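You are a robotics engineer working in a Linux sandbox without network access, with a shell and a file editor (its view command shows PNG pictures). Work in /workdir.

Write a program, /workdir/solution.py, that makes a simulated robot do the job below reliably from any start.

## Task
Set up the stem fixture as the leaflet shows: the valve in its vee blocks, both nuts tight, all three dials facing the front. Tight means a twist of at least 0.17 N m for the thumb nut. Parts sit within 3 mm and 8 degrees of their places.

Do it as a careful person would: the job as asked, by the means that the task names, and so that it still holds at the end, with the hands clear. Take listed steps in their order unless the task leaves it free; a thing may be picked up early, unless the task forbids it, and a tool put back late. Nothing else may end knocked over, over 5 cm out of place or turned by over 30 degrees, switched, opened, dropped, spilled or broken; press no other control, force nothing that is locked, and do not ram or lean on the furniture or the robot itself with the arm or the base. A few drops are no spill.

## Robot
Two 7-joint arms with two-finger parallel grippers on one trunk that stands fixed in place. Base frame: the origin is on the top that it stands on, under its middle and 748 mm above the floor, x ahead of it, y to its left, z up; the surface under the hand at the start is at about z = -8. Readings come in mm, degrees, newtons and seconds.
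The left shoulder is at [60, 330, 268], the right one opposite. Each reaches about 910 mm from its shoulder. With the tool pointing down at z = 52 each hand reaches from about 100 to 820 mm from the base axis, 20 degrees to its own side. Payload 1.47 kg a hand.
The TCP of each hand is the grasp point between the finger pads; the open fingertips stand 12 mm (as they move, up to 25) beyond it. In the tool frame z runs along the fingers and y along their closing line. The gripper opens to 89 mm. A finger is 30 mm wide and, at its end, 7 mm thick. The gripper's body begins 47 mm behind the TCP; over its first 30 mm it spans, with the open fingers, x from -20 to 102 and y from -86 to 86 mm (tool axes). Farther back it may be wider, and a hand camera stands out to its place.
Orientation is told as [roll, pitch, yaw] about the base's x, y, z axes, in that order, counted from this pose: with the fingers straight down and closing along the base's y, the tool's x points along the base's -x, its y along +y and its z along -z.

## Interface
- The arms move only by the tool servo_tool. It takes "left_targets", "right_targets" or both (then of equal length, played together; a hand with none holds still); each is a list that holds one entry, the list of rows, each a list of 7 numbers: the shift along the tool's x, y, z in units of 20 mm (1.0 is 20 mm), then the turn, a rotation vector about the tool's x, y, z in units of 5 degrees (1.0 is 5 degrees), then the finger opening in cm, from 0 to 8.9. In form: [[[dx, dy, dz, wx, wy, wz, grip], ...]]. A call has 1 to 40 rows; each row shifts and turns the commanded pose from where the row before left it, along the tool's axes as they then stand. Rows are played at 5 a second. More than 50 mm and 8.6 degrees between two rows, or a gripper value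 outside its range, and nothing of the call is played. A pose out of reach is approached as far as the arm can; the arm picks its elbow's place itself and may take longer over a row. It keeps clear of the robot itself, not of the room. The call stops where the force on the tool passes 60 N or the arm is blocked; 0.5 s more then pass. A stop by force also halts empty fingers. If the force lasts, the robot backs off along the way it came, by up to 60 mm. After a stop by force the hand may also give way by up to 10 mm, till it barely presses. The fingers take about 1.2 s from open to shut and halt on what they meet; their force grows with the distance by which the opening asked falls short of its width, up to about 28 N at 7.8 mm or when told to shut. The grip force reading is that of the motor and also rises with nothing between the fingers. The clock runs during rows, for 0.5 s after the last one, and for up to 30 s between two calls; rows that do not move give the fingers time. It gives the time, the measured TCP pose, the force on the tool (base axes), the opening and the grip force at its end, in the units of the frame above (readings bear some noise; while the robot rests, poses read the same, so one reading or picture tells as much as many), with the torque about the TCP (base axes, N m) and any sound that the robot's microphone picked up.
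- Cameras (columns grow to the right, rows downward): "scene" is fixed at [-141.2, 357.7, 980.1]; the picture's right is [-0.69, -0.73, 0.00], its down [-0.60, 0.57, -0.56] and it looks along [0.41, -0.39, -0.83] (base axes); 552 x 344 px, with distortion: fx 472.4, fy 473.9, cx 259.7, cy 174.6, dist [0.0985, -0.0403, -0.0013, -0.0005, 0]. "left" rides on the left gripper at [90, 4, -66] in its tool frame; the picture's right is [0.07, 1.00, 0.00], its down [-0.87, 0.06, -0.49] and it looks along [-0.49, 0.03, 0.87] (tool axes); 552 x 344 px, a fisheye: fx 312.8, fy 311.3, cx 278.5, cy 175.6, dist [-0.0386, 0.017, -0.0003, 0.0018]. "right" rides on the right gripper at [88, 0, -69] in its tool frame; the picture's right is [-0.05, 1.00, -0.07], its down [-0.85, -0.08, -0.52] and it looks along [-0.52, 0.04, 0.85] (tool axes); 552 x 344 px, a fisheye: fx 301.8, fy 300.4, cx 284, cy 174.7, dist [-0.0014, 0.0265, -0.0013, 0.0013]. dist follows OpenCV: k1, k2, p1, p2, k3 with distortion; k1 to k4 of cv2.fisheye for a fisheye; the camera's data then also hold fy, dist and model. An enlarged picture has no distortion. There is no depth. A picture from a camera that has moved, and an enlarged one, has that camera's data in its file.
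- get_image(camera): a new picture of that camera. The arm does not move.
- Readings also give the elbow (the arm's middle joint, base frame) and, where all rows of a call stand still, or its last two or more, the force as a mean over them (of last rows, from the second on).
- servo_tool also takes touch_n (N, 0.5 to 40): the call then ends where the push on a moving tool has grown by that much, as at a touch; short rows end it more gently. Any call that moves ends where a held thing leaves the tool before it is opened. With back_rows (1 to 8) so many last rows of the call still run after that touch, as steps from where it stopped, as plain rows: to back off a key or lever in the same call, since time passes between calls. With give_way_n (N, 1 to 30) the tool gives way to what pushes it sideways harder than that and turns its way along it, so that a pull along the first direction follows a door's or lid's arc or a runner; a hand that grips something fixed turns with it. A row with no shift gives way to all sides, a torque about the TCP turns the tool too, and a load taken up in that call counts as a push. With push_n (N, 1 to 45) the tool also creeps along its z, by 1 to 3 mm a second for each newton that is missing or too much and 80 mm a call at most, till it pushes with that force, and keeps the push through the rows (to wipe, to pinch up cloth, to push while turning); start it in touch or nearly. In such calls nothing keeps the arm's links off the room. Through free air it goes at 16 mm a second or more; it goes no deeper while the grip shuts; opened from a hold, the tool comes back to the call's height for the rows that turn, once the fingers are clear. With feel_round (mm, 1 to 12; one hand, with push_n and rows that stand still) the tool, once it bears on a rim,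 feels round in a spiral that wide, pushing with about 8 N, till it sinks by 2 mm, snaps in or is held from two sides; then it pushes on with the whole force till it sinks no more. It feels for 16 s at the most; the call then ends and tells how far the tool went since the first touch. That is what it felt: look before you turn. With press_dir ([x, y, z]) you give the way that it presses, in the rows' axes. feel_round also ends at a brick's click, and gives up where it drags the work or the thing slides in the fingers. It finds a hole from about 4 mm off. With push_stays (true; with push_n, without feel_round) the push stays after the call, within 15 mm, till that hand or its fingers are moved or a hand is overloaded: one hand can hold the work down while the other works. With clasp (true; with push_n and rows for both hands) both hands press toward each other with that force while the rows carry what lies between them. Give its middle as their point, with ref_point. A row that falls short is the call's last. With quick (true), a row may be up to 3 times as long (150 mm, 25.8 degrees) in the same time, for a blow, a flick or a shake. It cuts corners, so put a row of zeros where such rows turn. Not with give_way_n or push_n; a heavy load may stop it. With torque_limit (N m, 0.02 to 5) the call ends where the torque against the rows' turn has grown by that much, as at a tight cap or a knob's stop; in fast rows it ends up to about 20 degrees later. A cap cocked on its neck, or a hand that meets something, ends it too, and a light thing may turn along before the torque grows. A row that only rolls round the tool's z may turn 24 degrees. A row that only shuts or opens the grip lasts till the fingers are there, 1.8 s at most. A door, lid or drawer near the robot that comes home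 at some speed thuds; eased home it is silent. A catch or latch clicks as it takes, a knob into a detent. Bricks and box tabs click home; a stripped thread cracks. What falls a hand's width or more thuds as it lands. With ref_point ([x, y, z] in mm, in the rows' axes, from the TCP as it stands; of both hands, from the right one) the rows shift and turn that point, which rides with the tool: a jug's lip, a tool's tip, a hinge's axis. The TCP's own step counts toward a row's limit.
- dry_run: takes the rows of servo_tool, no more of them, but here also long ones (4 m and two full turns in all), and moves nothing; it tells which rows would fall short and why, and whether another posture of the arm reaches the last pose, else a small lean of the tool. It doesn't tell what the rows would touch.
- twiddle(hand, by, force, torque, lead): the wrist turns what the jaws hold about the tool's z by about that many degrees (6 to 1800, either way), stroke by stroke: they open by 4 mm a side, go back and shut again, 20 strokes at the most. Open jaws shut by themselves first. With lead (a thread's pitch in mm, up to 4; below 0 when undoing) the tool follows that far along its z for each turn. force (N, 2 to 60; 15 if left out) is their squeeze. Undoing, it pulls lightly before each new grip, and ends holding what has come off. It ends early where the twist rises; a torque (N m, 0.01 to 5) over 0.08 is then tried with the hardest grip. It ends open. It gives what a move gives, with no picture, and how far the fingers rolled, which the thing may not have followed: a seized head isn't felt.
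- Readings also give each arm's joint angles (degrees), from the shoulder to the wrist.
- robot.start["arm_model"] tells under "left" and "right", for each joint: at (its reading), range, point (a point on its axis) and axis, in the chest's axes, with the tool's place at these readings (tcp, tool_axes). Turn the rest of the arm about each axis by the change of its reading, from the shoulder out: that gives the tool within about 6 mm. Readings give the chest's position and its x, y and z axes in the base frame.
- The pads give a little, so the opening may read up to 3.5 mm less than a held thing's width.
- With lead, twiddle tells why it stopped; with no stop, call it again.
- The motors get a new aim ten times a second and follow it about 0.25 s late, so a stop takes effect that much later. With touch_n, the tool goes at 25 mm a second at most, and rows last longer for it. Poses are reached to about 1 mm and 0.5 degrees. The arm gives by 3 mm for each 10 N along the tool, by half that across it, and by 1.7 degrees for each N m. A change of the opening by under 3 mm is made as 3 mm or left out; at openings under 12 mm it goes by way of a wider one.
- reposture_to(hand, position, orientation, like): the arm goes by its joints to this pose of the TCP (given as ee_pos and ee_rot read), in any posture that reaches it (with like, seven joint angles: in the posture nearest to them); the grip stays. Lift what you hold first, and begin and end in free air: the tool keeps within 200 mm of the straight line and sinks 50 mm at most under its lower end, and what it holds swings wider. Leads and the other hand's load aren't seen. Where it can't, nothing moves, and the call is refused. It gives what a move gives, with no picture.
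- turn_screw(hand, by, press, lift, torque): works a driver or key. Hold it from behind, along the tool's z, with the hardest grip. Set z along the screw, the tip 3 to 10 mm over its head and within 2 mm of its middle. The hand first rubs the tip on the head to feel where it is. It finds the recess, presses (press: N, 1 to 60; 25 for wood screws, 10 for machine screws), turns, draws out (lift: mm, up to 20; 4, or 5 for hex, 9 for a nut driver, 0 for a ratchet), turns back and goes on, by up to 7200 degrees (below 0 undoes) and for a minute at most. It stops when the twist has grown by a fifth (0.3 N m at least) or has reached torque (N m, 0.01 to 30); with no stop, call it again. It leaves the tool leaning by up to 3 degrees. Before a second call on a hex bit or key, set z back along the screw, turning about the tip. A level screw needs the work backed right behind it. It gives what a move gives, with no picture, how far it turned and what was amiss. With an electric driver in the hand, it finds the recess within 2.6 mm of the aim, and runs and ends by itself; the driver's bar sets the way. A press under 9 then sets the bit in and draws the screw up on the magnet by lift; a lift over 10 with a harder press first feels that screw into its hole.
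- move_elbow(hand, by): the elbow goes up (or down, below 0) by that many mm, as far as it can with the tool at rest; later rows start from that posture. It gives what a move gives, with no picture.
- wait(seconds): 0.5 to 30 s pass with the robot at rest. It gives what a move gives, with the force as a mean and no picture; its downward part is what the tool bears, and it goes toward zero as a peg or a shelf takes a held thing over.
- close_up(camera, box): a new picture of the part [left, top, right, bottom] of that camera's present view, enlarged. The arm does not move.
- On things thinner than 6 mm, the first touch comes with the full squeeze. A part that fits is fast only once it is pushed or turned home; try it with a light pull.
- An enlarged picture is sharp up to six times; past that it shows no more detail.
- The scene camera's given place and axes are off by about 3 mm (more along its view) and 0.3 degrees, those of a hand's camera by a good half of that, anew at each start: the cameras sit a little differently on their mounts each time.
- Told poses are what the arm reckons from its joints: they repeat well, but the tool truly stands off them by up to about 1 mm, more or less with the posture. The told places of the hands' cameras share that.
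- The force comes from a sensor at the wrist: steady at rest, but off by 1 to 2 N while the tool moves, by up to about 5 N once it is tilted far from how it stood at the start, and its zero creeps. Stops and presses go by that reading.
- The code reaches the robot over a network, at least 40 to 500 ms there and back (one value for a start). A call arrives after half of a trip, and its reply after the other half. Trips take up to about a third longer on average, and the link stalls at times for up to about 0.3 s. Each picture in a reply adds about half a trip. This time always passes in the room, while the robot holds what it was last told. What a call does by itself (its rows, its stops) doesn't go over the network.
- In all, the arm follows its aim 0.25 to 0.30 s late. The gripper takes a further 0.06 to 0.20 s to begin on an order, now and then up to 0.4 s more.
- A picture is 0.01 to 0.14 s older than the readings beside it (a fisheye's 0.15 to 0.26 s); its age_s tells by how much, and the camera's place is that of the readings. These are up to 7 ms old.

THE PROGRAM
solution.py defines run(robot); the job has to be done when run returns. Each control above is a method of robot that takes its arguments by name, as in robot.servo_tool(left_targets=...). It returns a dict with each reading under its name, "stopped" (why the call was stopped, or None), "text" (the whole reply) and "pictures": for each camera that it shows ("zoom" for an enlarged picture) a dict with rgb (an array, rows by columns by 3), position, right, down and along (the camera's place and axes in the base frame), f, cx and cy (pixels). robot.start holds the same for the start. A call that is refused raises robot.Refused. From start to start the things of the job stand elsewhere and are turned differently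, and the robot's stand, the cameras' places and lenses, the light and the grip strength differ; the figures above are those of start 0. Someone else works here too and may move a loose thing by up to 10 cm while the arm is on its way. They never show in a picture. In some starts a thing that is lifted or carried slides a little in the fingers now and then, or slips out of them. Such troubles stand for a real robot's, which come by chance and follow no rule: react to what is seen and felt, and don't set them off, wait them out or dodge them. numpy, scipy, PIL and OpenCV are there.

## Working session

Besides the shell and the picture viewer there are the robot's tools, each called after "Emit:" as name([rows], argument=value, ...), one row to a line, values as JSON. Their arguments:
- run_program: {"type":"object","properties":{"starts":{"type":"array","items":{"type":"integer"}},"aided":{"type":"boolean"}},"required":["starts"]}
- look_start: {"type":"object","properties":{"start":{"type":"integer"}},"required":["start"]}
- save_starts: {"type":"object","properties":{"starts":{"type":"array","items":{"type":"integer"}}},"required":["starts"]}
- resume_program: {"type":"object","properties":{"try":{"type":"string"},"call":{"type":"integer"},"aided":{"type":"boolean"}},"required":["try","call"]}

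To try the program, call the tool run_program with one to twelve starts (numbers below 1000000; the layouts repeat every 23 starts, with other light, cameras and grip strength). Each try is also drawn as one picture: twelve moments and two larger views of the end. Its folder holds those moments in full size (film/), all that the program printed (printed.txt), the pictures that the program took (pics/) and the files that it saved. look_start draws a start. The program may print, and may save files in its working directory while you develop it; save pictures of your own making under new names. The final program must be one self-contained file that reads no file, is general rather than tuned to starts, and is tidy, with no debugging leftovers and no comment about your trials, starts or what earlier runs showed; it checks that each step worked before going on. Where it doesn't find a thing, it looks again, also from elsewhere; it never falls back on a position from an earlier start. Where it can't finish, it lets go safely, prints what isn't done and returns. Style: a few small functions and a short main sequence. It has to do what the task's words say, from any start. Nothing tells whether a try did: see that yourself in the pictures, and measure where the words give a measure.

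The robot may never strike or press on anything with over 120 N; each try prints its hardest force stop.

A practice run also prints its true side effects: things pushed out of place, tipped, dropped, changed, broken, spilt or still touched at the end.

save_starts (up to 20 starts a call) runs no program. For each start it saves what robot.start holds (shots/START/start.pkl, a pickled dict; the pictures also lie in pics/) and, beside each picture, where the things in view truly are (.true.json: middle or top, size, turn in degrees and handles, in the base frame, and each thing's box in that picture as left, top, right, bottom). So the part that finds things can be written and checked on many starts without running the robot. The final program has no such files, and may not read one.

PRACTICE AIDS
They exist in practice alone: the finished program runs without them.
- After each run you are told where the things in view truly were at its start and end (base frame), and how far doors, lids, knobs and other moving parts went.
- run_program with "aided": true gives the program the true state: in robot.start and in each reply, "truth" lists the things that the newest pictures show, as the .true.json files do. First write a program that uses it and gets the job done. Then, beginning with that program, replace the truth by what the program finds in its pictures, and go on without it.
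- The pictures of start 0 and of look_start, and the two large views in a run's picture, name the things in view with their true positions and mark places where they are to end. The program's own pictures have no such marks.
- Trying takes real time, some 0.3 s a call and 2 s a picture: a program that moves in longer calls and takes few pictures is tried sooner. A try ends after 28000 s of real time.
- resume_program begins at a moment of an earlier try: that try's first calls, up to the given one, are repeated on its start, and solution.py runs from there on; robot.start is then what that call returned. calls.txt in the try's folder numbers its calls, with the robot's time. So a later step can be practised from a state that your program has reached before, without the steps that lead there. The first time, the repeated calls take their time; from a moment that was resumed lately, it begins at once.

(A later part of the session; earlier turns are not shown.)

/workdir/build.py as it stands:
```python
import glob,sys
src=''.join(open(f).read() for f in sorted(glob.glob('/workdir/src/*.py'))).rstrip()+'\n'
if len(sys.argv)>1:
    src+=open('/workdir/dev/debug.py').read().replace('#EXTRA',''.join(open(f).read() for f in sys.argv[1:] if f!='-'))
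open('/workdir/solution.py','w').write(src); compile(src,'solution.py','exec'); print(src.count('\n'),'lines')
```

View /workdir/runs/029_start68/film.png

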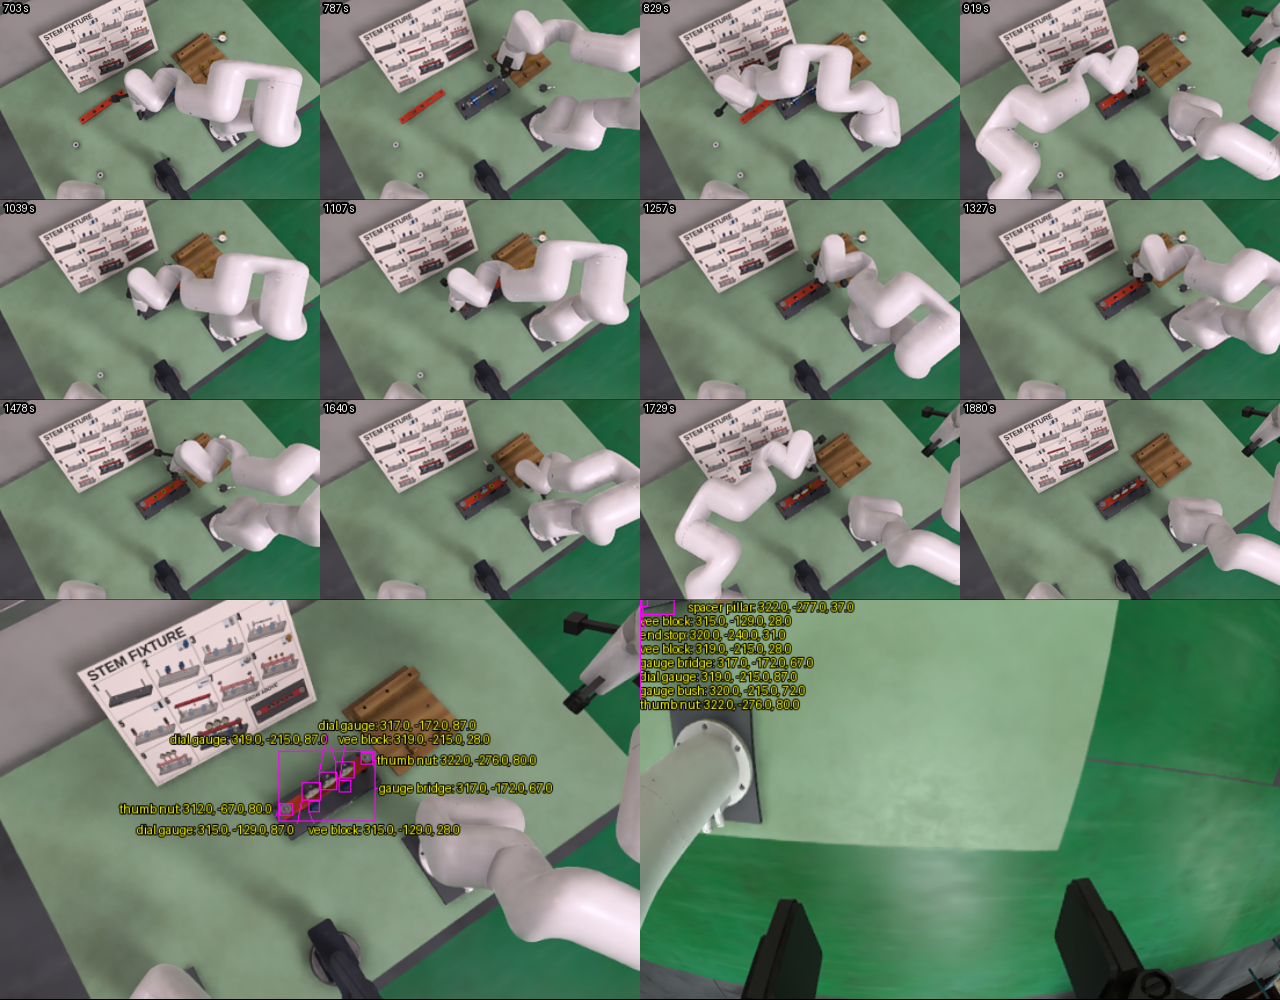

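```bash
cd /workdir && cat src/c_vision.py src/d_find.py
```

```text
# ---------------------------------------------------------------- pictures

FAINT_EDGE = .02


class View:
    """A picture without distortion, its camera's pose, and the things that may hide others in it.

    The picture's fourth channel is 0 where nothing can be seen, 2 where all is accounted for, and else 1.
    """

    def __init__(self, image, pose, focal, centre, screens=(), side=None):
        self.image, self.pose, self.focal, self.centre = image, pose, focal, np.array(centre)
        self.screens, self.side = list(screens), side
        self.eye = pose[:3, 3]

    def project(self, points):
        local = (points - self.eye) @ self.pose[:3, :3]
        return self.centre + self.focal * local[..., :2] / np.maximum(local[..., 2:], 1)

    def ray(self, pixel):
        return unit(self.pose[:3, :3] @ np.r_[(pixel - self.centre) / self.focal, 1])

    def at_height(self, pixel, height):
        ray = self.ray(pixel)
        return self.eye + ray * (height - self.eye[2]) / min(ray[2], -.05)

    def shows(self, points, border=3):
        pixels = self.project(points)
        shown = ((pixels > border) & (pixels < np.array(self.image.shape[1::-1]) - 1 - border)).all(1)
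        shown &= sample(self.image, pixels)[:, 3] > .99
        for screen in self.screens:
            shown &= ~hidden(screen, points, self.eye)
        return shown

    def crop(self, point, radius, size, level=False):
        """The picture of a ball, size pixels across, if the camera were aimed at it or (level) straight down."""
        pose = moved_to(swing(self.pose[:3, 2], -Z if level else point - self.eye) @ self.pose, self.eye)
        local = apply(inv(pose), point)
        focal, centre = size / 2 * local[2] / radius, (size - 1) / 2 - size / 2 * local[:2] / radius
        old, new = (np.array([[f, 0, c[0]], [0, f, c[1]], [0, 0, 1]])
                    for f, c in ((self.focal, self.centre), (focal, centre)))
        warp = new @ pose[:3, :3].T @ self.pose[:3, :3] @ inv(old)
        smooth = cv2.GaussianBlur(self.image, (0, 0), max(.3, .45 * self.focal / focal))
        return View(cv2.warpPerspective(smooth, warp, (size, size)), pose, focal, centre, self.screens, self.side)

    def without(self, things, margin):
        """This view with the things, or just the edges of those that others can lie on, marked as accounted for."""
        flat = [t for t in things if t.name in (*SUPPORTS, 'foot')]
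        solids = [apply(t.pose, solid) for t in things if t not in flat and t.name != 'wall' for solid in t.shape.solids]
        known, image = covered(self, solids, self.image.shape[:2], margin), self.image.copy()
        for thing in flat:
            _, pixels, normals, lengths = drawing(thing.shape, thing.pose, self)
            along, per_mm = normals[:, ::-1] * [.5, -.5] * lengths[:, None], self.focal / norm(thing.middle - self.eye)
            strokes = list(np.int32(np.stack([pixels - along, pixels + along], 1)))
            cv2.polylines(known, strokes, False, 1, int(2 * margin * per_mm) + 1)
        image[..., 3] *= 1 + known
        return View(image, self.pose, self.focal, self.centre, self.screens, self.side)

    def halved(self):
        return View(cv2.pyrDown(self.image), self.pose, self.focal / 2, self.centre / 2, self.screens, self.side)

    @cached_property
    def slopes(self):
        """Edge strength as a vector at twice the angle of the edge's normal."""
        logs = cv2.GaussianBlur(np.log(self.image[..., :3] + .15), (0, 0), .6)
        dx, dy = (cv2.Scharr(logs, -1, *d) / 32 for d in ((1, 0), (0, 1)))
        field = np.dstack([(dx * dx - dy * dy).mean(2), 2 * (dx * dy).mean(2)])
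        field *= cv2.dilate(abs(self.image[..., 3] - 1), np.ones((5, 5)))[..., None] < .02
        return field / np.sqrt(norm(field, axis=2, keepdims=True) + 1e-12)


def sample(image, pixels):
    flat = np.float32(pixels).reshape(len(pixels), -1, 2) if len(pixels) else np.zeros((1, 1, 2), np.float32)
    values = cv2.remap(image, flat, None, cv2.INTER_LINEAR)
    return values[:len(pixels)].reshape(pixels.shape[:-1] + image.shape[2:])


def covered(view, solids, size, margin):
    """The pixels that convex solids cover, widened by a margin in mm."""
    mask = np.zeros(size, np.uint8)
    for corners in solids:
        outline = cv2.convexHull(np.clip(view.project(corners), -3e4, 3e4).astype(np.int32))
        cv2.fillConvexPoly(mask, outline, 1)
        cv2.polylines(mask, [outline], True, 1, int(2 * margin * view.focal / norm(corners.mean(0) - view.eye)) + 1)
    return mask


def drawing(shape, pose, view):
    """Where a shape's edges fall in a view: (own points, pixels, unit normals, lengths in pixels)."""
    points, tangents = shape.outline(apply(inv(pose), view.eye))
    shown = view.shows(apply(pose, points))
    points, tangents = points[shown], tangents[shown]
    pixels = view.project(apply(pose, points))
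    along = view.project(apply(pose, points + tangents)) - pixels
    return points, pixels, unit(along)[:, ::-1] * [1, -1], norm(along, axis=1)


def doubled(normals):
    return np.c_[normals[:, 0] ** 2 - normals[:, 1] ** 2, 2 * normals.prod(1)]


def nearest_edges(view, pixels, normals, reach):
    """For each drawn point: the offset along its normal to a like edge in the picture, and its clearness."""
    steps = np.arange(-reach - 1, reach + 2.)
    slopes = sample(view.slopes, pixels[:, None] + steps[:, None] * normals[:, None])
    strength = np.maximum(np.einsum('nkd,nd->nk', slopes, doubled(normals)), 0)
    before, here, after = strength[:, :-2], strength[:, 1:-1], strength[:, 2:]
    clear = here ** 2 / (here ** 2 + FAINT_EDGE ** 2) * (here / (norm(slopes[:, 1:-1], axis=2) + 1e-9)) ** 3
    clear *= (here >= before) & (here >= after)
    offsets = steps[1:-1] + np.clip((after - before) / (4 * here - 2 * before - 2 * after + 1e-9), -.5, .5)
    best = np.arange(len(pixels)), (clear * here ** .25 * np.exp(-(offsets / reach) ** 2)).argmax(1)
    return offsets[best], clear[best]


def adjust(shape, pose_in, spreads, views, reaches):
    """Finds the numbers x (about 0, with these spreads) that lay the edges of pose_in(x, view) on the views."""
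    x, spreads = np.zeros(len(spreads)), np.array(spreads, float)
    for reach in reaches:
        rows, gaps, weights = [], [], []
        for view in views:
            points, pixels, normals, lengths = drawing(shape, pose_in(x * spreads, view), view)
            offsets, clear = nearest_edges(view, pixels, normals, reach)
            varied = [view.project(apply(pose_in((x + d) * spreads, view), points)) for d in .01 * np.eye(len(x))]
            rows.append(((varied - pixels) * normals).sum(2).T / .01)
            gaps.append(offsets)
            weights.append(clear * np.minimum(lengths, 4) / (2 * reach ** 2))
        rows, gaps, weights, step = np.vstack(rows), np.hstack(gaps), np.hstack(weights), 0 * x
        for softness in (1, .5, .3, .3):
            weighted = rows.T * weights / (1 + ((gaps - rows @ step) / (softness * reach)) ** 2) ** 2
            step = np.linalg.solve(weighted @ rows + np.eye(len(x)), weighted @ gaps - x)
        x = x + step
    return x * spreads


# ---------------------------------------------------------------- finding things in a picture

# Each tone: the least and the most by which it is redder, bluer and lighter than the table (as logarithms),
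# and the change of hue over which the likeness fades.
TONES = {
    'table': ((-.04, -.04, -1), (.04, .04, .3), .08), 'paper': ((.1, .04, -.2), (.35, .25, .9), .08),
    'iron': ((.07, .06, -1.1), (.3, .3, .05), .1), 'steel': ((.06, .04, -.9), (.35, .28, 1.2), .18),
    'dark': ((-.08, -.08, -3), (.3, .28, -.7), .2), 'blue': ((-1.2, .33, -1.7), (-.08, 1.1, .6), .2),
    'red': ((.8, -.6, -1.4), (2.2, .7, .4), .25), 'green': ((-1.5, -.9, -1), (-.3, 0, .5), .2),
    'face': ((.08, -.06, .2), (.35, .25, 1), .1), 'case': ((.03, 0, -3), (.3, .28, -.25), .2),
    'brass': ((.12, -3.5, -1.7), (.75, -.42, .7), .25), 'wood': ((.3, -.45, -.9), (.85, 0, .5), .13),
}
ON_LEVEL, LYING, FREE = (8, 8, .3, .01, .01, 8), (8, 8, 4, .01, .01, 8), (8, 8, 8, 10, 10, 10)


def ramp(value, zero, one):
    return np.clip((value - zero) / (one - zero), 0, 1)


def tone_likeness(colours, tones=TONES):
    """How well colours, given as multiples of the table's colour, suit each of the tones."""
    traits = np.log(colours[..., :3] + .04) @ np.float32([[1, 0, 1 / 3], [-1, -1, 1 / 3], [0, 1, 1 / 3]])
    gaps = [norm((traits - np.clip(traits, low, high)) / [fade, fade, .4], axis=-1)
            for low, high, fade in map(TONES.get, tones)]
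    return np.float32(1 - np.stack(gaps, -1).clip(0, 1)) * colours[..., 3:].clip(0, 1)


def surface_tones(shape, pose, view):
    """Pixels on the surface that a view sees of a shape, their tones' numbers and their weights.

    Bright metal that mirrors the table counts for little.
    """
    eye = apply(inv(pose), view.eye)
    points, normals, solids = np.split(shape.patches, [3, 6], 1)
    solids, sight = solids[:, 0].astype(int), unit(eye - points)
    facing = (sight * normals).sum(1)
    mirrors_table = (2 * facing[:, None] * normals - sight) @ pose[2, :3] < 0
    weights = facing * np.where(mirrors_table & np.isin(shape.tones, ('steel', 'brass'))[solids], .15, 1)
    seen = np.flatnonzero(facing > .2)
    seen = seen[~shape.hides(points[seen], eye) & view.shows(apply(pose, points[seen]))]
    tones = np.array([list(TONES).index(tone) for tone in shape.tones])[solids[seen]]
    return view.project(apply(pose, points[seen])), tones, weights[seen] / (weights[seen].sum() + 1)


def match(shape, pose, views, known=False):
    """From 0 to 1: how well the views agree with a shape at this pose; colour counts less for a known thing."""
    agreeing, expected, shown = 0, 15, max(view.shows(apply(pose, shape.patches[::3, :3])).mean() for view in views)
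    for view in views:
        spots, tones, weights = surface_tones(shape, pose, view)
        likeness = tone_likeness(sample(view.image, spots))[np.arange(len(tones)), tones] @ weights
        _, pixels, normals, lengths = drawing(shape, pose, view)
        offsets, clear = nearest_edges(view, pixels, normals, 2)
        agreeing += (clear * np.exp(-(offsets / 1.5) ** 2)) @ lengths * min(1, .15 + .5 * known + 1.2 * likeness)
        expected += lengths.sum()
    return agreeing / expected * ramp(shown, .1, .55)


def framed(views, shape, pose, size=180):
    """The views cut down to a shape, no finer than they are sharp."""
    middle, radius = apply(pose, shape.middle), 1.2 * shape.radius + 4
    return [v.crop(middle, radius, int(min(size, 2.6 * radius * v.focal / norm(middle - v.eye)))) for v in views]


def slide(shape, poses, view, slack):
    """Slides each pose across a view by up to slack; gives (score, pose) at its best place, the best first."""
    cell = max(.7, shape.radius / 30)
    steps = int(slack / cell) + 1
    size = 2 * (int(1.5 * shape.radius / cell) + steps + 3)
    view = view.crop(apply(poses[0], shape.middle), size * cell / 2, size, level=True)
    view.screens = []
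    strength = norm(view.slopes, axis=2, keepdims=True)
    directions = np.exp(2j * np.pi * np.arange(12) / 12)
    alike = np.maximum(unit(view.slopes) @ np.float32([directions.real, directions.imag]), 0)
    edges = cv2.dilate(alike ** 2 * strength ** 2 / (strength ** 2 + 4 * FAINT_EDGE ** 2), np.ones((3, 3)))
    maps = np.ascontiguousarray(np.dstack([cv2.blur(edges, (3, 3)), tone_likeness(view.image)]).transpose(2, 1, 0))
    windows = sliding_window_view(maps, (2 * steps + 1,) * 2, axis=(1, 2))
    found = []
    for pose in poses:
        _, pixels, normals, lengths = drawing(shape, pose, view)
        spots, tones, weights = surface_tones(shape, pose, view)
        layers = np.r_[np.round(bearing(normals) / 15).astype(int) % 12, tones + 12]
        u, v = np.clip(np.round(np.vstack([pixels, spots])).astype(int) - steps, 0, windows.shape[1] - 1).T
        scores = np.tensordot(np.float32(np.r_[lengths / (lengths.sum() + 20), .6 * weights]), windows[layers, u, v], 1)
        middle = apply(pose, shape.middle)
        pixel = view.project(middle) + np.unravel_index(scores.argmax(), scores.shape) - steps
        found.append((scores.max() / 1.6, shift(*(view.at_height(pixel, middle[2]) - middle)) @ pose))
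    return sorted(found, key=lambda pair: -pair[0])


def refine(shape, pose, views, spreads, axes=SAME, known=False):
    """Fits a pose to the views, within spreads along and about the given axes; gives (match, pose).

    The thing may look a percent larger or smaller than its shape.
    """
    for size, reaches in ((90, (4, 3, 2)), (200 if shape.radius < 40 else 330, (4, 3, 2, 2))):
        pivot, cuts = moved_to(axes, apply(pose, shape.middle)), framed(views, shape, pose, size)
        local = inv(pivot) @ pose
        x = adjust(shape, lambda x, _: pivot @ nudge(x[:6]) @ grown(x[6]) @ local, (*spreads, .008), cuts, reaches)
        pose = pivot @ nudge(x[:6]) @ local
    return match(shape, pivot @ nudge(x[:6]) @ grown(x[6]) @ local, cuts, known), pose


def track(shape, pose, views, spreads, slack, known=False):
    """Finds a thing again that may be off its pose by about slack; gives (match, pose)."""
    heights = (0, -5, 5) if spreads == FREE and len(views) > 1 else (0,)
    starts = [pose] + [start for _, start in slide(shape, [shift(0, 0, z) @ pose for z in heights], views[-1], slack)]
    return best_of(refine(shape, start, views, spreads, known=known) for start in starts)


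def look_alikes(name, pose):
    """A pose and those that may be mistaken for it: the bridge looks much the same when shifted along itself."""
    return [pose @ shift(x, 0, 0) for x in (range(-100, 101, 20) if name == 'bridge' else [0])]


def laid(shape, orientation, point):
    """The pose of a shape that has this orientation and rests on a level face at a point."""
    corners, middle = apply(orientation, shape.corners), apply(orientation, shape.middle)
    return shift(*(point - [middle[0], middle[1], corners[:, 2].min()])) @ orientation


def peaks(image, spacing, least):
    """Pixels of an image's local maxima, the highest first."""
    v, u = np.nonzero((image >= cv2.dilate(image, np.ones((spacing, spacing)))) & (image > least))
    return np.c_[u, v][np.argsort(-image[v, u])].astype(float)


def tone_spots(shape, view, floor):
    """The spots of the table over which the tone of a shape's first solid gathers."""
    spread = np.sqrt(shape.hulls[0].area) / 8 * view.focal / (view.eye[2] - floor)
    near, far = (cv2.GaussianBlur(tone_likeness(view.image, shape.tones[:1]), (0, 0), k * spread) for k in (1, 3))
    return [view.at_height(pixel, floor + 10) - 10 * Z for pixel in peaks(near - far, int(5 * spread) + 3, .17)[:4]]


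def busy_spots(view, floor):
    """The points, well inside a view, about which edges that no shadow explains run in many directions."""
    per_mm, image = view.focal / (view.eye[2] - floor), view.image.copy()
    image[..., :3] = cv2.GaussianBlur(image[..., :3], (0, 0), 1)
    slopes = View(image, view.pose, view.focal, view.centre).slopes
    foreign = cv2.dilate(1 - tone_likeness(image, ['table', 'wood', 'iron']).max(2), np.ones((5, 5)))
    weight = (ramp(norm(slopes, axis=2), .012, .04) * ramp(foreign, .1, .5))[..., None]
    field = cv2.GaussianBlur(np.dstack([unit(slopes) * weight, weight]), (0, 0), 6 * per_mm)
    pixels = peaks(field[..., 2] - norm(field[..., :2], axis=2), int(20 * per_mm), .05)
    points = [view.at_height(pixel, floor + 18) for pixel in pixels]
    return [point for point in points if view.shows(point + ring(12, 0)).mean() > .7 and in_open(view, [point])[0]]


def in_open(view, points):
    """Whether points lie well away from a view's border and from the fingers."""
    seen = np.pad(np.uint8(view.image[1:-1, 1:-1, 3] > 0), 1)
    room = sample(cv2.distanceTransform(seen, cv2.DIST_L2, 3), view.project(np.array(points)))
    return room * norm(points - view.eye, axis=1) / view.focal > 35


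def find_large(shape, points, views, turns=spins(60), slack=70, spreads=LYING):
    """The best (match, pose) of a large thing that lies near one of the points."""
    found = []
    for point, view in product(points, views):
        if view.shows(np.array([point]))[0]:
            found += slide(shape, [laid(shape, orientation, point) for orientation in turns], view, slack)[:3]
    found.sort(key=lambda pair: -pair[0])
    return best_of(refine(shape, pose, views, spreads) for _, pose in found[:6])


def find_small(name, shape, point, view, handy):
    """The best (match, pose) of a small part that lies near a point."""
    near = view.crop(point + 10 * Z, 28, 40).image
    if name != 'dial' and tone_likeness(near, shape.tones[:1]).mean() < .025:
        return 0, None
    poses = [laid(shape, orientation, point) for orientation in resting_turns(name, handy)]
    found = slide(shape, [moved_to(pose, np.r_[point[:2], pose[2, 3]]) for pose in poses], view,
                  max(22, .9 * shape.radius))
    return best_of(refine(shape, pose, [view], freedom(name, pose)) for score, pose in found[:4] if score > .25)


def way_up(shape, pose, view, radii):
    """The pose of a standing part: upside down if its top shows a rim between these radii, and else upright."""
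    _, pose = track(shape, pose if pose[2, 2] > 0 else pose @ UPSIDE_DOWN, [view], ON_LEVEL, 5)
    cut = framed([view], shape, pose, 110)[0]
    pixels = cut.project(np.array([ring(radius, shape.corners[:, 2].max(), pose) for radius in np.linspace(*radii, 10)]))
    rim = (sample(cut.slopes, pixels) * doubled(unit(pixels[-1] - pixels[0]))).sum(2).max(0)
    return pose if np.median(rim) < .04 else track(shape, pose @ UPSIDE_DOWN, [view], ON_LEVEL, 5)[1]


def freedom(name, pose):
    """How far a part's pose may be from a guess: a part that stands on a face can only shift and spin."""
    return ON_LEVEL if abs(pose[2, 2]) > .9999 and name != 'dial' else FREE


def paper_edge(frames, views):
    """The (strength, length, pose) of the line along which the table most clearly gives way to paper.

    It is looked for along the x and ahead on the y of each frame.
    """
    xs, ys, found = np.arange(-420., 421, 5), np.arange(130., 331, 4), []
    maps = [np.dstack([tone_likeness(view.image, ['paper', 'table']), view.image[..., 3]]) for view in views]
    for frame in frames:
        points = apply(frame, box(xs, ys, [0])).reshape(len(xs), -1, 3)
        paper, table, seen = np.moveaxis([sample(m, view.project(points)) for m, view in zip(maps, views)], 3, 0)
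        votes = (paper[..., 3:] * table[..., 1:-2] * table[..., :-3]).sum(0) / seen[..., 3:].sum(0).clip(1)
        total = np.cumsum(votes - .25, 0)
        gain = total - np.minimum.accumulate(total)
        right, row = np.unravel_index(gain.argmax(), gain.shape)
        ends = xs[[total[:right + 1, row].argmin(), right]] + 2.5
        found.append((gain.max(), np.ptp(ends), frame @ shift(ends.mean(), ys[row + 2], 0)))
    return best_of(found)


def best_of(found):
    return max(found, key=lambda entry: entry[0], default=(0, None))
```

```bash
cd /workdir && cat src/g_survey.py
```

```text
# ---------------------------------------------------------------- getting to know the bench

SURE, GOOD, LIKELY, DOUBTFUL = .62, .5, .42, .3


def find_plate(bench):
    """Looks down with both hands, from farther forward if need be; gives the pictures that show the plate."""
    shape, relief = shape_of('plate', 1.02), Relief(bench.things, 200)
    for ahead, lean in ((380, 16), (480, 24), (320, 5)):
        views = []
        for hand in sorted(bench.hands, key=lambda h: h.outward * h.pose[1, 3]):
            lookout = shift(ahead, 210 * hand.outward, 420) @ turn(90 * hand.outward * Z) @ DOWN @ turn(lean * Y)
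            with suppress(Mishap):
                bench.travel(hand, lookout, relief)
        for hand in bench.hands:
            views.append(bench.picture(hand, apply(hand.pose, [-60, 0, 400]), 400))
        score, pose = find_large(shape, [p for view in views for p in tone_spots(shape, view, bench.floor)], views)
        if score > .3:
            bench.things.append(Thing('plate', shape, pose, True))
            return views
    raise Mishap('the plate is not to be seen')


def find_leaflet(bench, views):
    """Notes the leaflet beside the plate, and the wall behind it, as things to keep clear of."""
    frames = np.vstack([bench.plate.pose @ side @ turn(-24 * Z) @ spins(65, 48.75) for side in spins(2)])
    _, length, pose = paper_edge(frames, views)
    if length < 120:
        raise Mishap('the leaflet is not to be seen')
    leaflet = Thing('large leaflet', shape_of('leaflet', max(1.3, 2.4 - length / 400)), pose, True)
    bench.things += [leaflet, Thing('wall', shape_of('wall', 1.), pose, True)]
    bench.share_room()
    for x in (-200, 200):
        with suppress(Mishap):
            views = views + [bench.look(apply(pose, [x, 0, 0]), 240, 480, unit(Z - .4 * pose[:3, 1]))]
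    _, length, leaflet.pose = paper_edge(frames, views)
    leaflet.name, leaflet.shape = 'leaflet', shape_of('leaflet', max(length, 800 - length) / 400)
    bench.named('wall')[0].pose = leaflet.pose
    bench.share_room()


def pictures_round_plate(bench, hand):
    """Pictures from low over the plate, with the hand turned another way for each."""
    relief, views = bench.relief(), []
    for x, roll in ((-80, 90), (80, 90), (0, 0), (0, -90)):
        spot = apply(bench.plate.pose, [x, 0, PLATE_TOP])
        heading = bearing(spot - hand.shoulder) - roll * hand.outward + 180
        with suppress(Mishap):
            bench.make_room(hand)
            if bench.travel(hand, shift(*spot + 115 * Z) @ turn(heading * Z) @ DOWN, relief):
                views.append(bench.picture(hand, spot + 25 * hand.pose[:3, 0], 115))
    return views


def fit_plate(pose, scale, views, hands, reaches):
    """Fits the plate's pose and size and each camera's error together; gives (match, pose, scale, errors)."""
    shape, sides = shape_of('plate', scale), [hand.side for hand in hands]

    def pose_in(x, view):
        error, offset = np.split(x[5:].reshape(2, 9)[sides.index(view.side)], [6])
        placed = shift(*offset) @ pose @ nudge([*x[:3], 0, 0, x[3]]) @ grown(x[4])
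        return view.pose @ inv(nudge(error)) @ inv(view.pose) @ placed

    x = adjust(shape, pose_in, [6, 6, 6, 2, .03] + 2 * [1.5, 1.5, 2, .15, .15, .15, .7, .7, .01], views, reaches)
    score = np.mean([match(shape, pose_in(x, view), [view]) for view in views])
    return score, pose @ nudge([*x[:3], 0, 0, x[3]]), round(scale * (1 + x[4]), 3), x[5:].reshape(2, 9)


def measure_plate(bench):
    """Settles which side is the plate's front, the size of the kit, the table's height and the cameras' errors."""
    views = [view for hand in bench.hands for view in pictures_round_plate(bench, hand)]
    if not views:
        raise Mishap('the plate is out of reach')
    coarse = [view.halved() for view in views]
    _, pose, scale, _ = best_of(fit_plate(bench.plate.pose, scale, coarse, bench.hands, (8, 6, 4, 3, 2, 2))
                                for scale in (.98, 1.02, 1.06))
    _, pose, bench.scale, errors = best_of(fit_plate(pose @ spin, scale, views, bench.hands, (8, 6, 4, 3, 2, 2))
                                           for spin in spins(2))
    bench.plate.pose, bench.plate.shape, bench.floor = pose, shape_of('plate', bench.scale), pose[2, 3]
    for hand, error in zip(bench.hands, errors):
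        hand.mount_error = nudge(error)


def touch_plate(bench, hand):
    """How much higher than thought a hand feels the plate, or None."""
    spots = bench.plate.pose @ np.array([shift(x, y, PLATE_TOP * bench.scale) for x, y, _ in
                                         box([0, -20, 20, -60, 60, -90, 90], [0, -32, 32], [0])])
    poses = np.vstack([spot @ spins(4) @ DOWN @ shift(0, 0, -fingertip(0)) for spot in spots])
    relief, gap = bench.relief(), None
    pose = poses[(relief.crowding(shift(0, 0, 5) @ poses, hand.skin(0, 0)) + hand.strain(poses)).argmin()]
    bench.make_room(hand)
    if bench.travel(hand, shift(0, 0, 100) @ pose, relief):
        hand.grip(0)
        if hand.move(shift(0, 0, 7) @ pose, touch_n=6) and not hand.rise(-14, 1, touch_n=3):
            hand.settle()
            gap = hand.pose[2, 3] - pose[2, 3]
        hand.rise(100)
    return gap


def settle_heights(bench):
    """Shifts the cameras' places and all known things to agree with the height at which the plate is felt."""
    gaps = []
    for hand in sorted(bench.hands, key=lambda h: h.parked):
        with suppress(Mishap):
            if (gap := touch_plate(bench, hand)) is not None:
                gaps.append(gap)
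                hand.mount_error = inv(hand.mount) @ shift(0, 0, -gap) @ hand.mount @ hand.mount_error
    lift = np.mean(gaps or [0])
    bench.floor += lift
    for thing in bench.named(*SUPPORTS, *COUNTS):
        thing.pose = shift(0, 0, lift) @ thing.pose


def level_at(bench, point):
    """The spot on the table, tray or plate that lies under a point."""
    tops = [apply(thing.pose, thing.shape.solids[0])[:, 2].max() for thing in bench.named(*SUPPORTS)
            if (abs(apply(inv(thing.pose), point)[:2]) < thing.shape.solids[0].max(0)[:2]).all()]
    return np.r_[point[:2], max(tops, default=bench.floor)]


def find_tray(bench, views):
    shape = shape_of('tray', bench.scale)
    points = [point for view in views for point in tone_spots(shape, view, bench.floor)]
    for point in points + list(apply(bench.plate.pose, box([320, -320], [20], [0]))):
        with suppress(Mishap):
            view = bench.look(point, 240, 450)
            score, pose = find_large(shape, tone_spots(shape, view, bench.floor), [view], spreads=ON_LEVEL)
            if score > .35:
                bench.things.append(Thing('tray', shape, pose, True))
                return


def note_long(bench, hand, view):
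    """Adds the bridge and the valve to the known things, if they are new and the view shows them."""
    for name, turns, slack in (('bridge', spins(45, 180), 105), ('valve', spins(60) @ ON_SIDE, 20)):
        shape = shape_of(name, bench.scale)
        for point in tone_spots(shape, view, bench.floor):
            if bench.lacks(name) and in_open(view, [point])[0] and view.shows(np.array([point]))[0]:
                score, pose = find_large(shape, [level_at(bench, point)], [view], turns, slack, freedom(name, turns[0]))
                if score > .25:
                    close = bench.picture(hand, pose[:3, 3], shape.radius + 30)
                    score, pose = best_of(track(shape, start, [close], freedom(name, pose), 25)
                                          for start in look_alikes(name, pose))
                if score > LIKELY and score - bench.doubt(name, pose) > LIKELY - .08:
                    bench.things.append(Thing(name, shape, pose))


def note_small(bench, view, point, least):
    """Adds the small part that a view shows at a point, if it matches well enough; gives the match.

    A dial's many edges are seldom matched by chance. Among like matches, a usual way to lie is preferred.
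    """
    found, view = [(0, 0, None, None)], view.without(bench.things, 1)
    for handy, name in product((True, False), SMALL):
        if best_of(found)[0] < SURE or (handy and name != 'dial'):
            score, pose = find_small(name, shape_of(name, bench.scale), level_at(bench, point), view, handy)
            if score:
                score = score * (1.25 if name == 'dial' else 1) - bench.doubt(name, pose)
                found.append((score - .07 * (not handy), score, pose, name))
    _, score, pose, name = best_of(found)
    if score > least:
        shape, sight = shape_of(name, bench.scale), pose[:3, 3] - view.eye
        gap = apply(pose, shape.corners)[:, 2].min() - level_at(bench, pose[:3, 3])[2]
        bench.things.append(Thing(name, shape, shift(*-gap * sight / sight[2]) @ pose))
    return score


def inspect(bench, point, tried):
    """Looks at the bench about a point, enlarges all that is not known, and goes up to what stays doubtful."""
    hand = bench.aim(point, 430)
    view, doubtful = bench.picture(hand, point, 240), []
    note_long(bench, hand, view)
    for _ in range(16):
        spots = [spot for spot in busy_spots(view.without(bench.things, 3), bench.floor)
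                 if in_work_area(bench, spot, 100) and all(norm(spot - old) > 14 for old in tried)]
        if not spots:
            break
        tried.append(spots[0])
        if DOUBTFUL < note_small(bench, bench.picture(hand, spots[0], 72), spots[0], GOOD) <= GOOD:
            doubtful.append(spots[0])
    for spot in doubtful:
        with suppress(Mishap):
            note_small(bench, bench.look(spot, 72, 250), spot, LIKELY)
    return view


def in_work_area(bench, points, margin):
    return (abs(apply(inv(bench.plate.pose), points)[..., :2]) < [520 + margin, 260 + margin]).all(-1) & (points[..., 0] > 0)


def search(bench, names, near):
    """Looks over the bench, beginning near a point, till all things of these names are known."""
    for margin in (0, 100):
        spots = box(range(20, 1000, 40), range(-900, 901, 40), [bench.floor])
        spots = spots[in_work_area(bench, spots, margin)]
        for thing in bench.named('robot', 'leaflet', 'wall'):
            spots = spots[thing.shape.outside(apply(inv(thing.pose), spots + 20 * Z)) > 0]
        point, tried = near, []
        while len(spots) and any(map(bench.lacks, names)):
            with suppress(Mishap):
                view = inspect(bench, point, tried)
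                spots = spots[~(view.shows(spots) & in_open(view, spots))]
            spots = spots[norm(spots - point, axis=1) > 70]
            if len(spots):
                worth = (norm(spots - spots[:, None], axis=2) < 190) @ np.exp(-norm(spots - point, axis=1) / 500)
                point = spots[worth.argmax()]


def find_again(bench, name):
    """Looks for what has just been lost, and from new places for a part of that name if none is at hand."""
    while bench.lost:
        part = bench.lost.pop()
        search(bench, [part.name], level_at(bench, part.middle))
    if not bench.loose(name):
        search(bench, [name], level_at(bench, bench.plate.middle + bench.random.uniform(-120, 120, 3)))
```

```bash
cd /workdir && rm -rf /tmp/src_029 && cp -r src /tmp/src_029 && python3 build.py && grep -nE "open\(|truth|pickle|print\(" solution.py; awk 'length>130' solution.py | wc -l; df -h /workdir | tail -1; ls STOP 2>/dev/null
```

```text
1908 lines
614:    return [point for point in points if view.shows(point + ring(12, 0)).mean() > .7 and in_open(view, [point])[0]]
617:def in_open(view, points):
1219:            if bench.lacks(name) and in_open(view, [point])[0] and view.shows(np.array([point]))[0]:
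1283:                spots = spots[~(view.shows(spots) & in_open(view, spots))]
1905:        print(f'Not done: {", ".join(name for name, _, _ in dict.fromkeys(to_do))} ({mishap}).')
0
/dev/vda        252G  8.1G   74G  10% /
```

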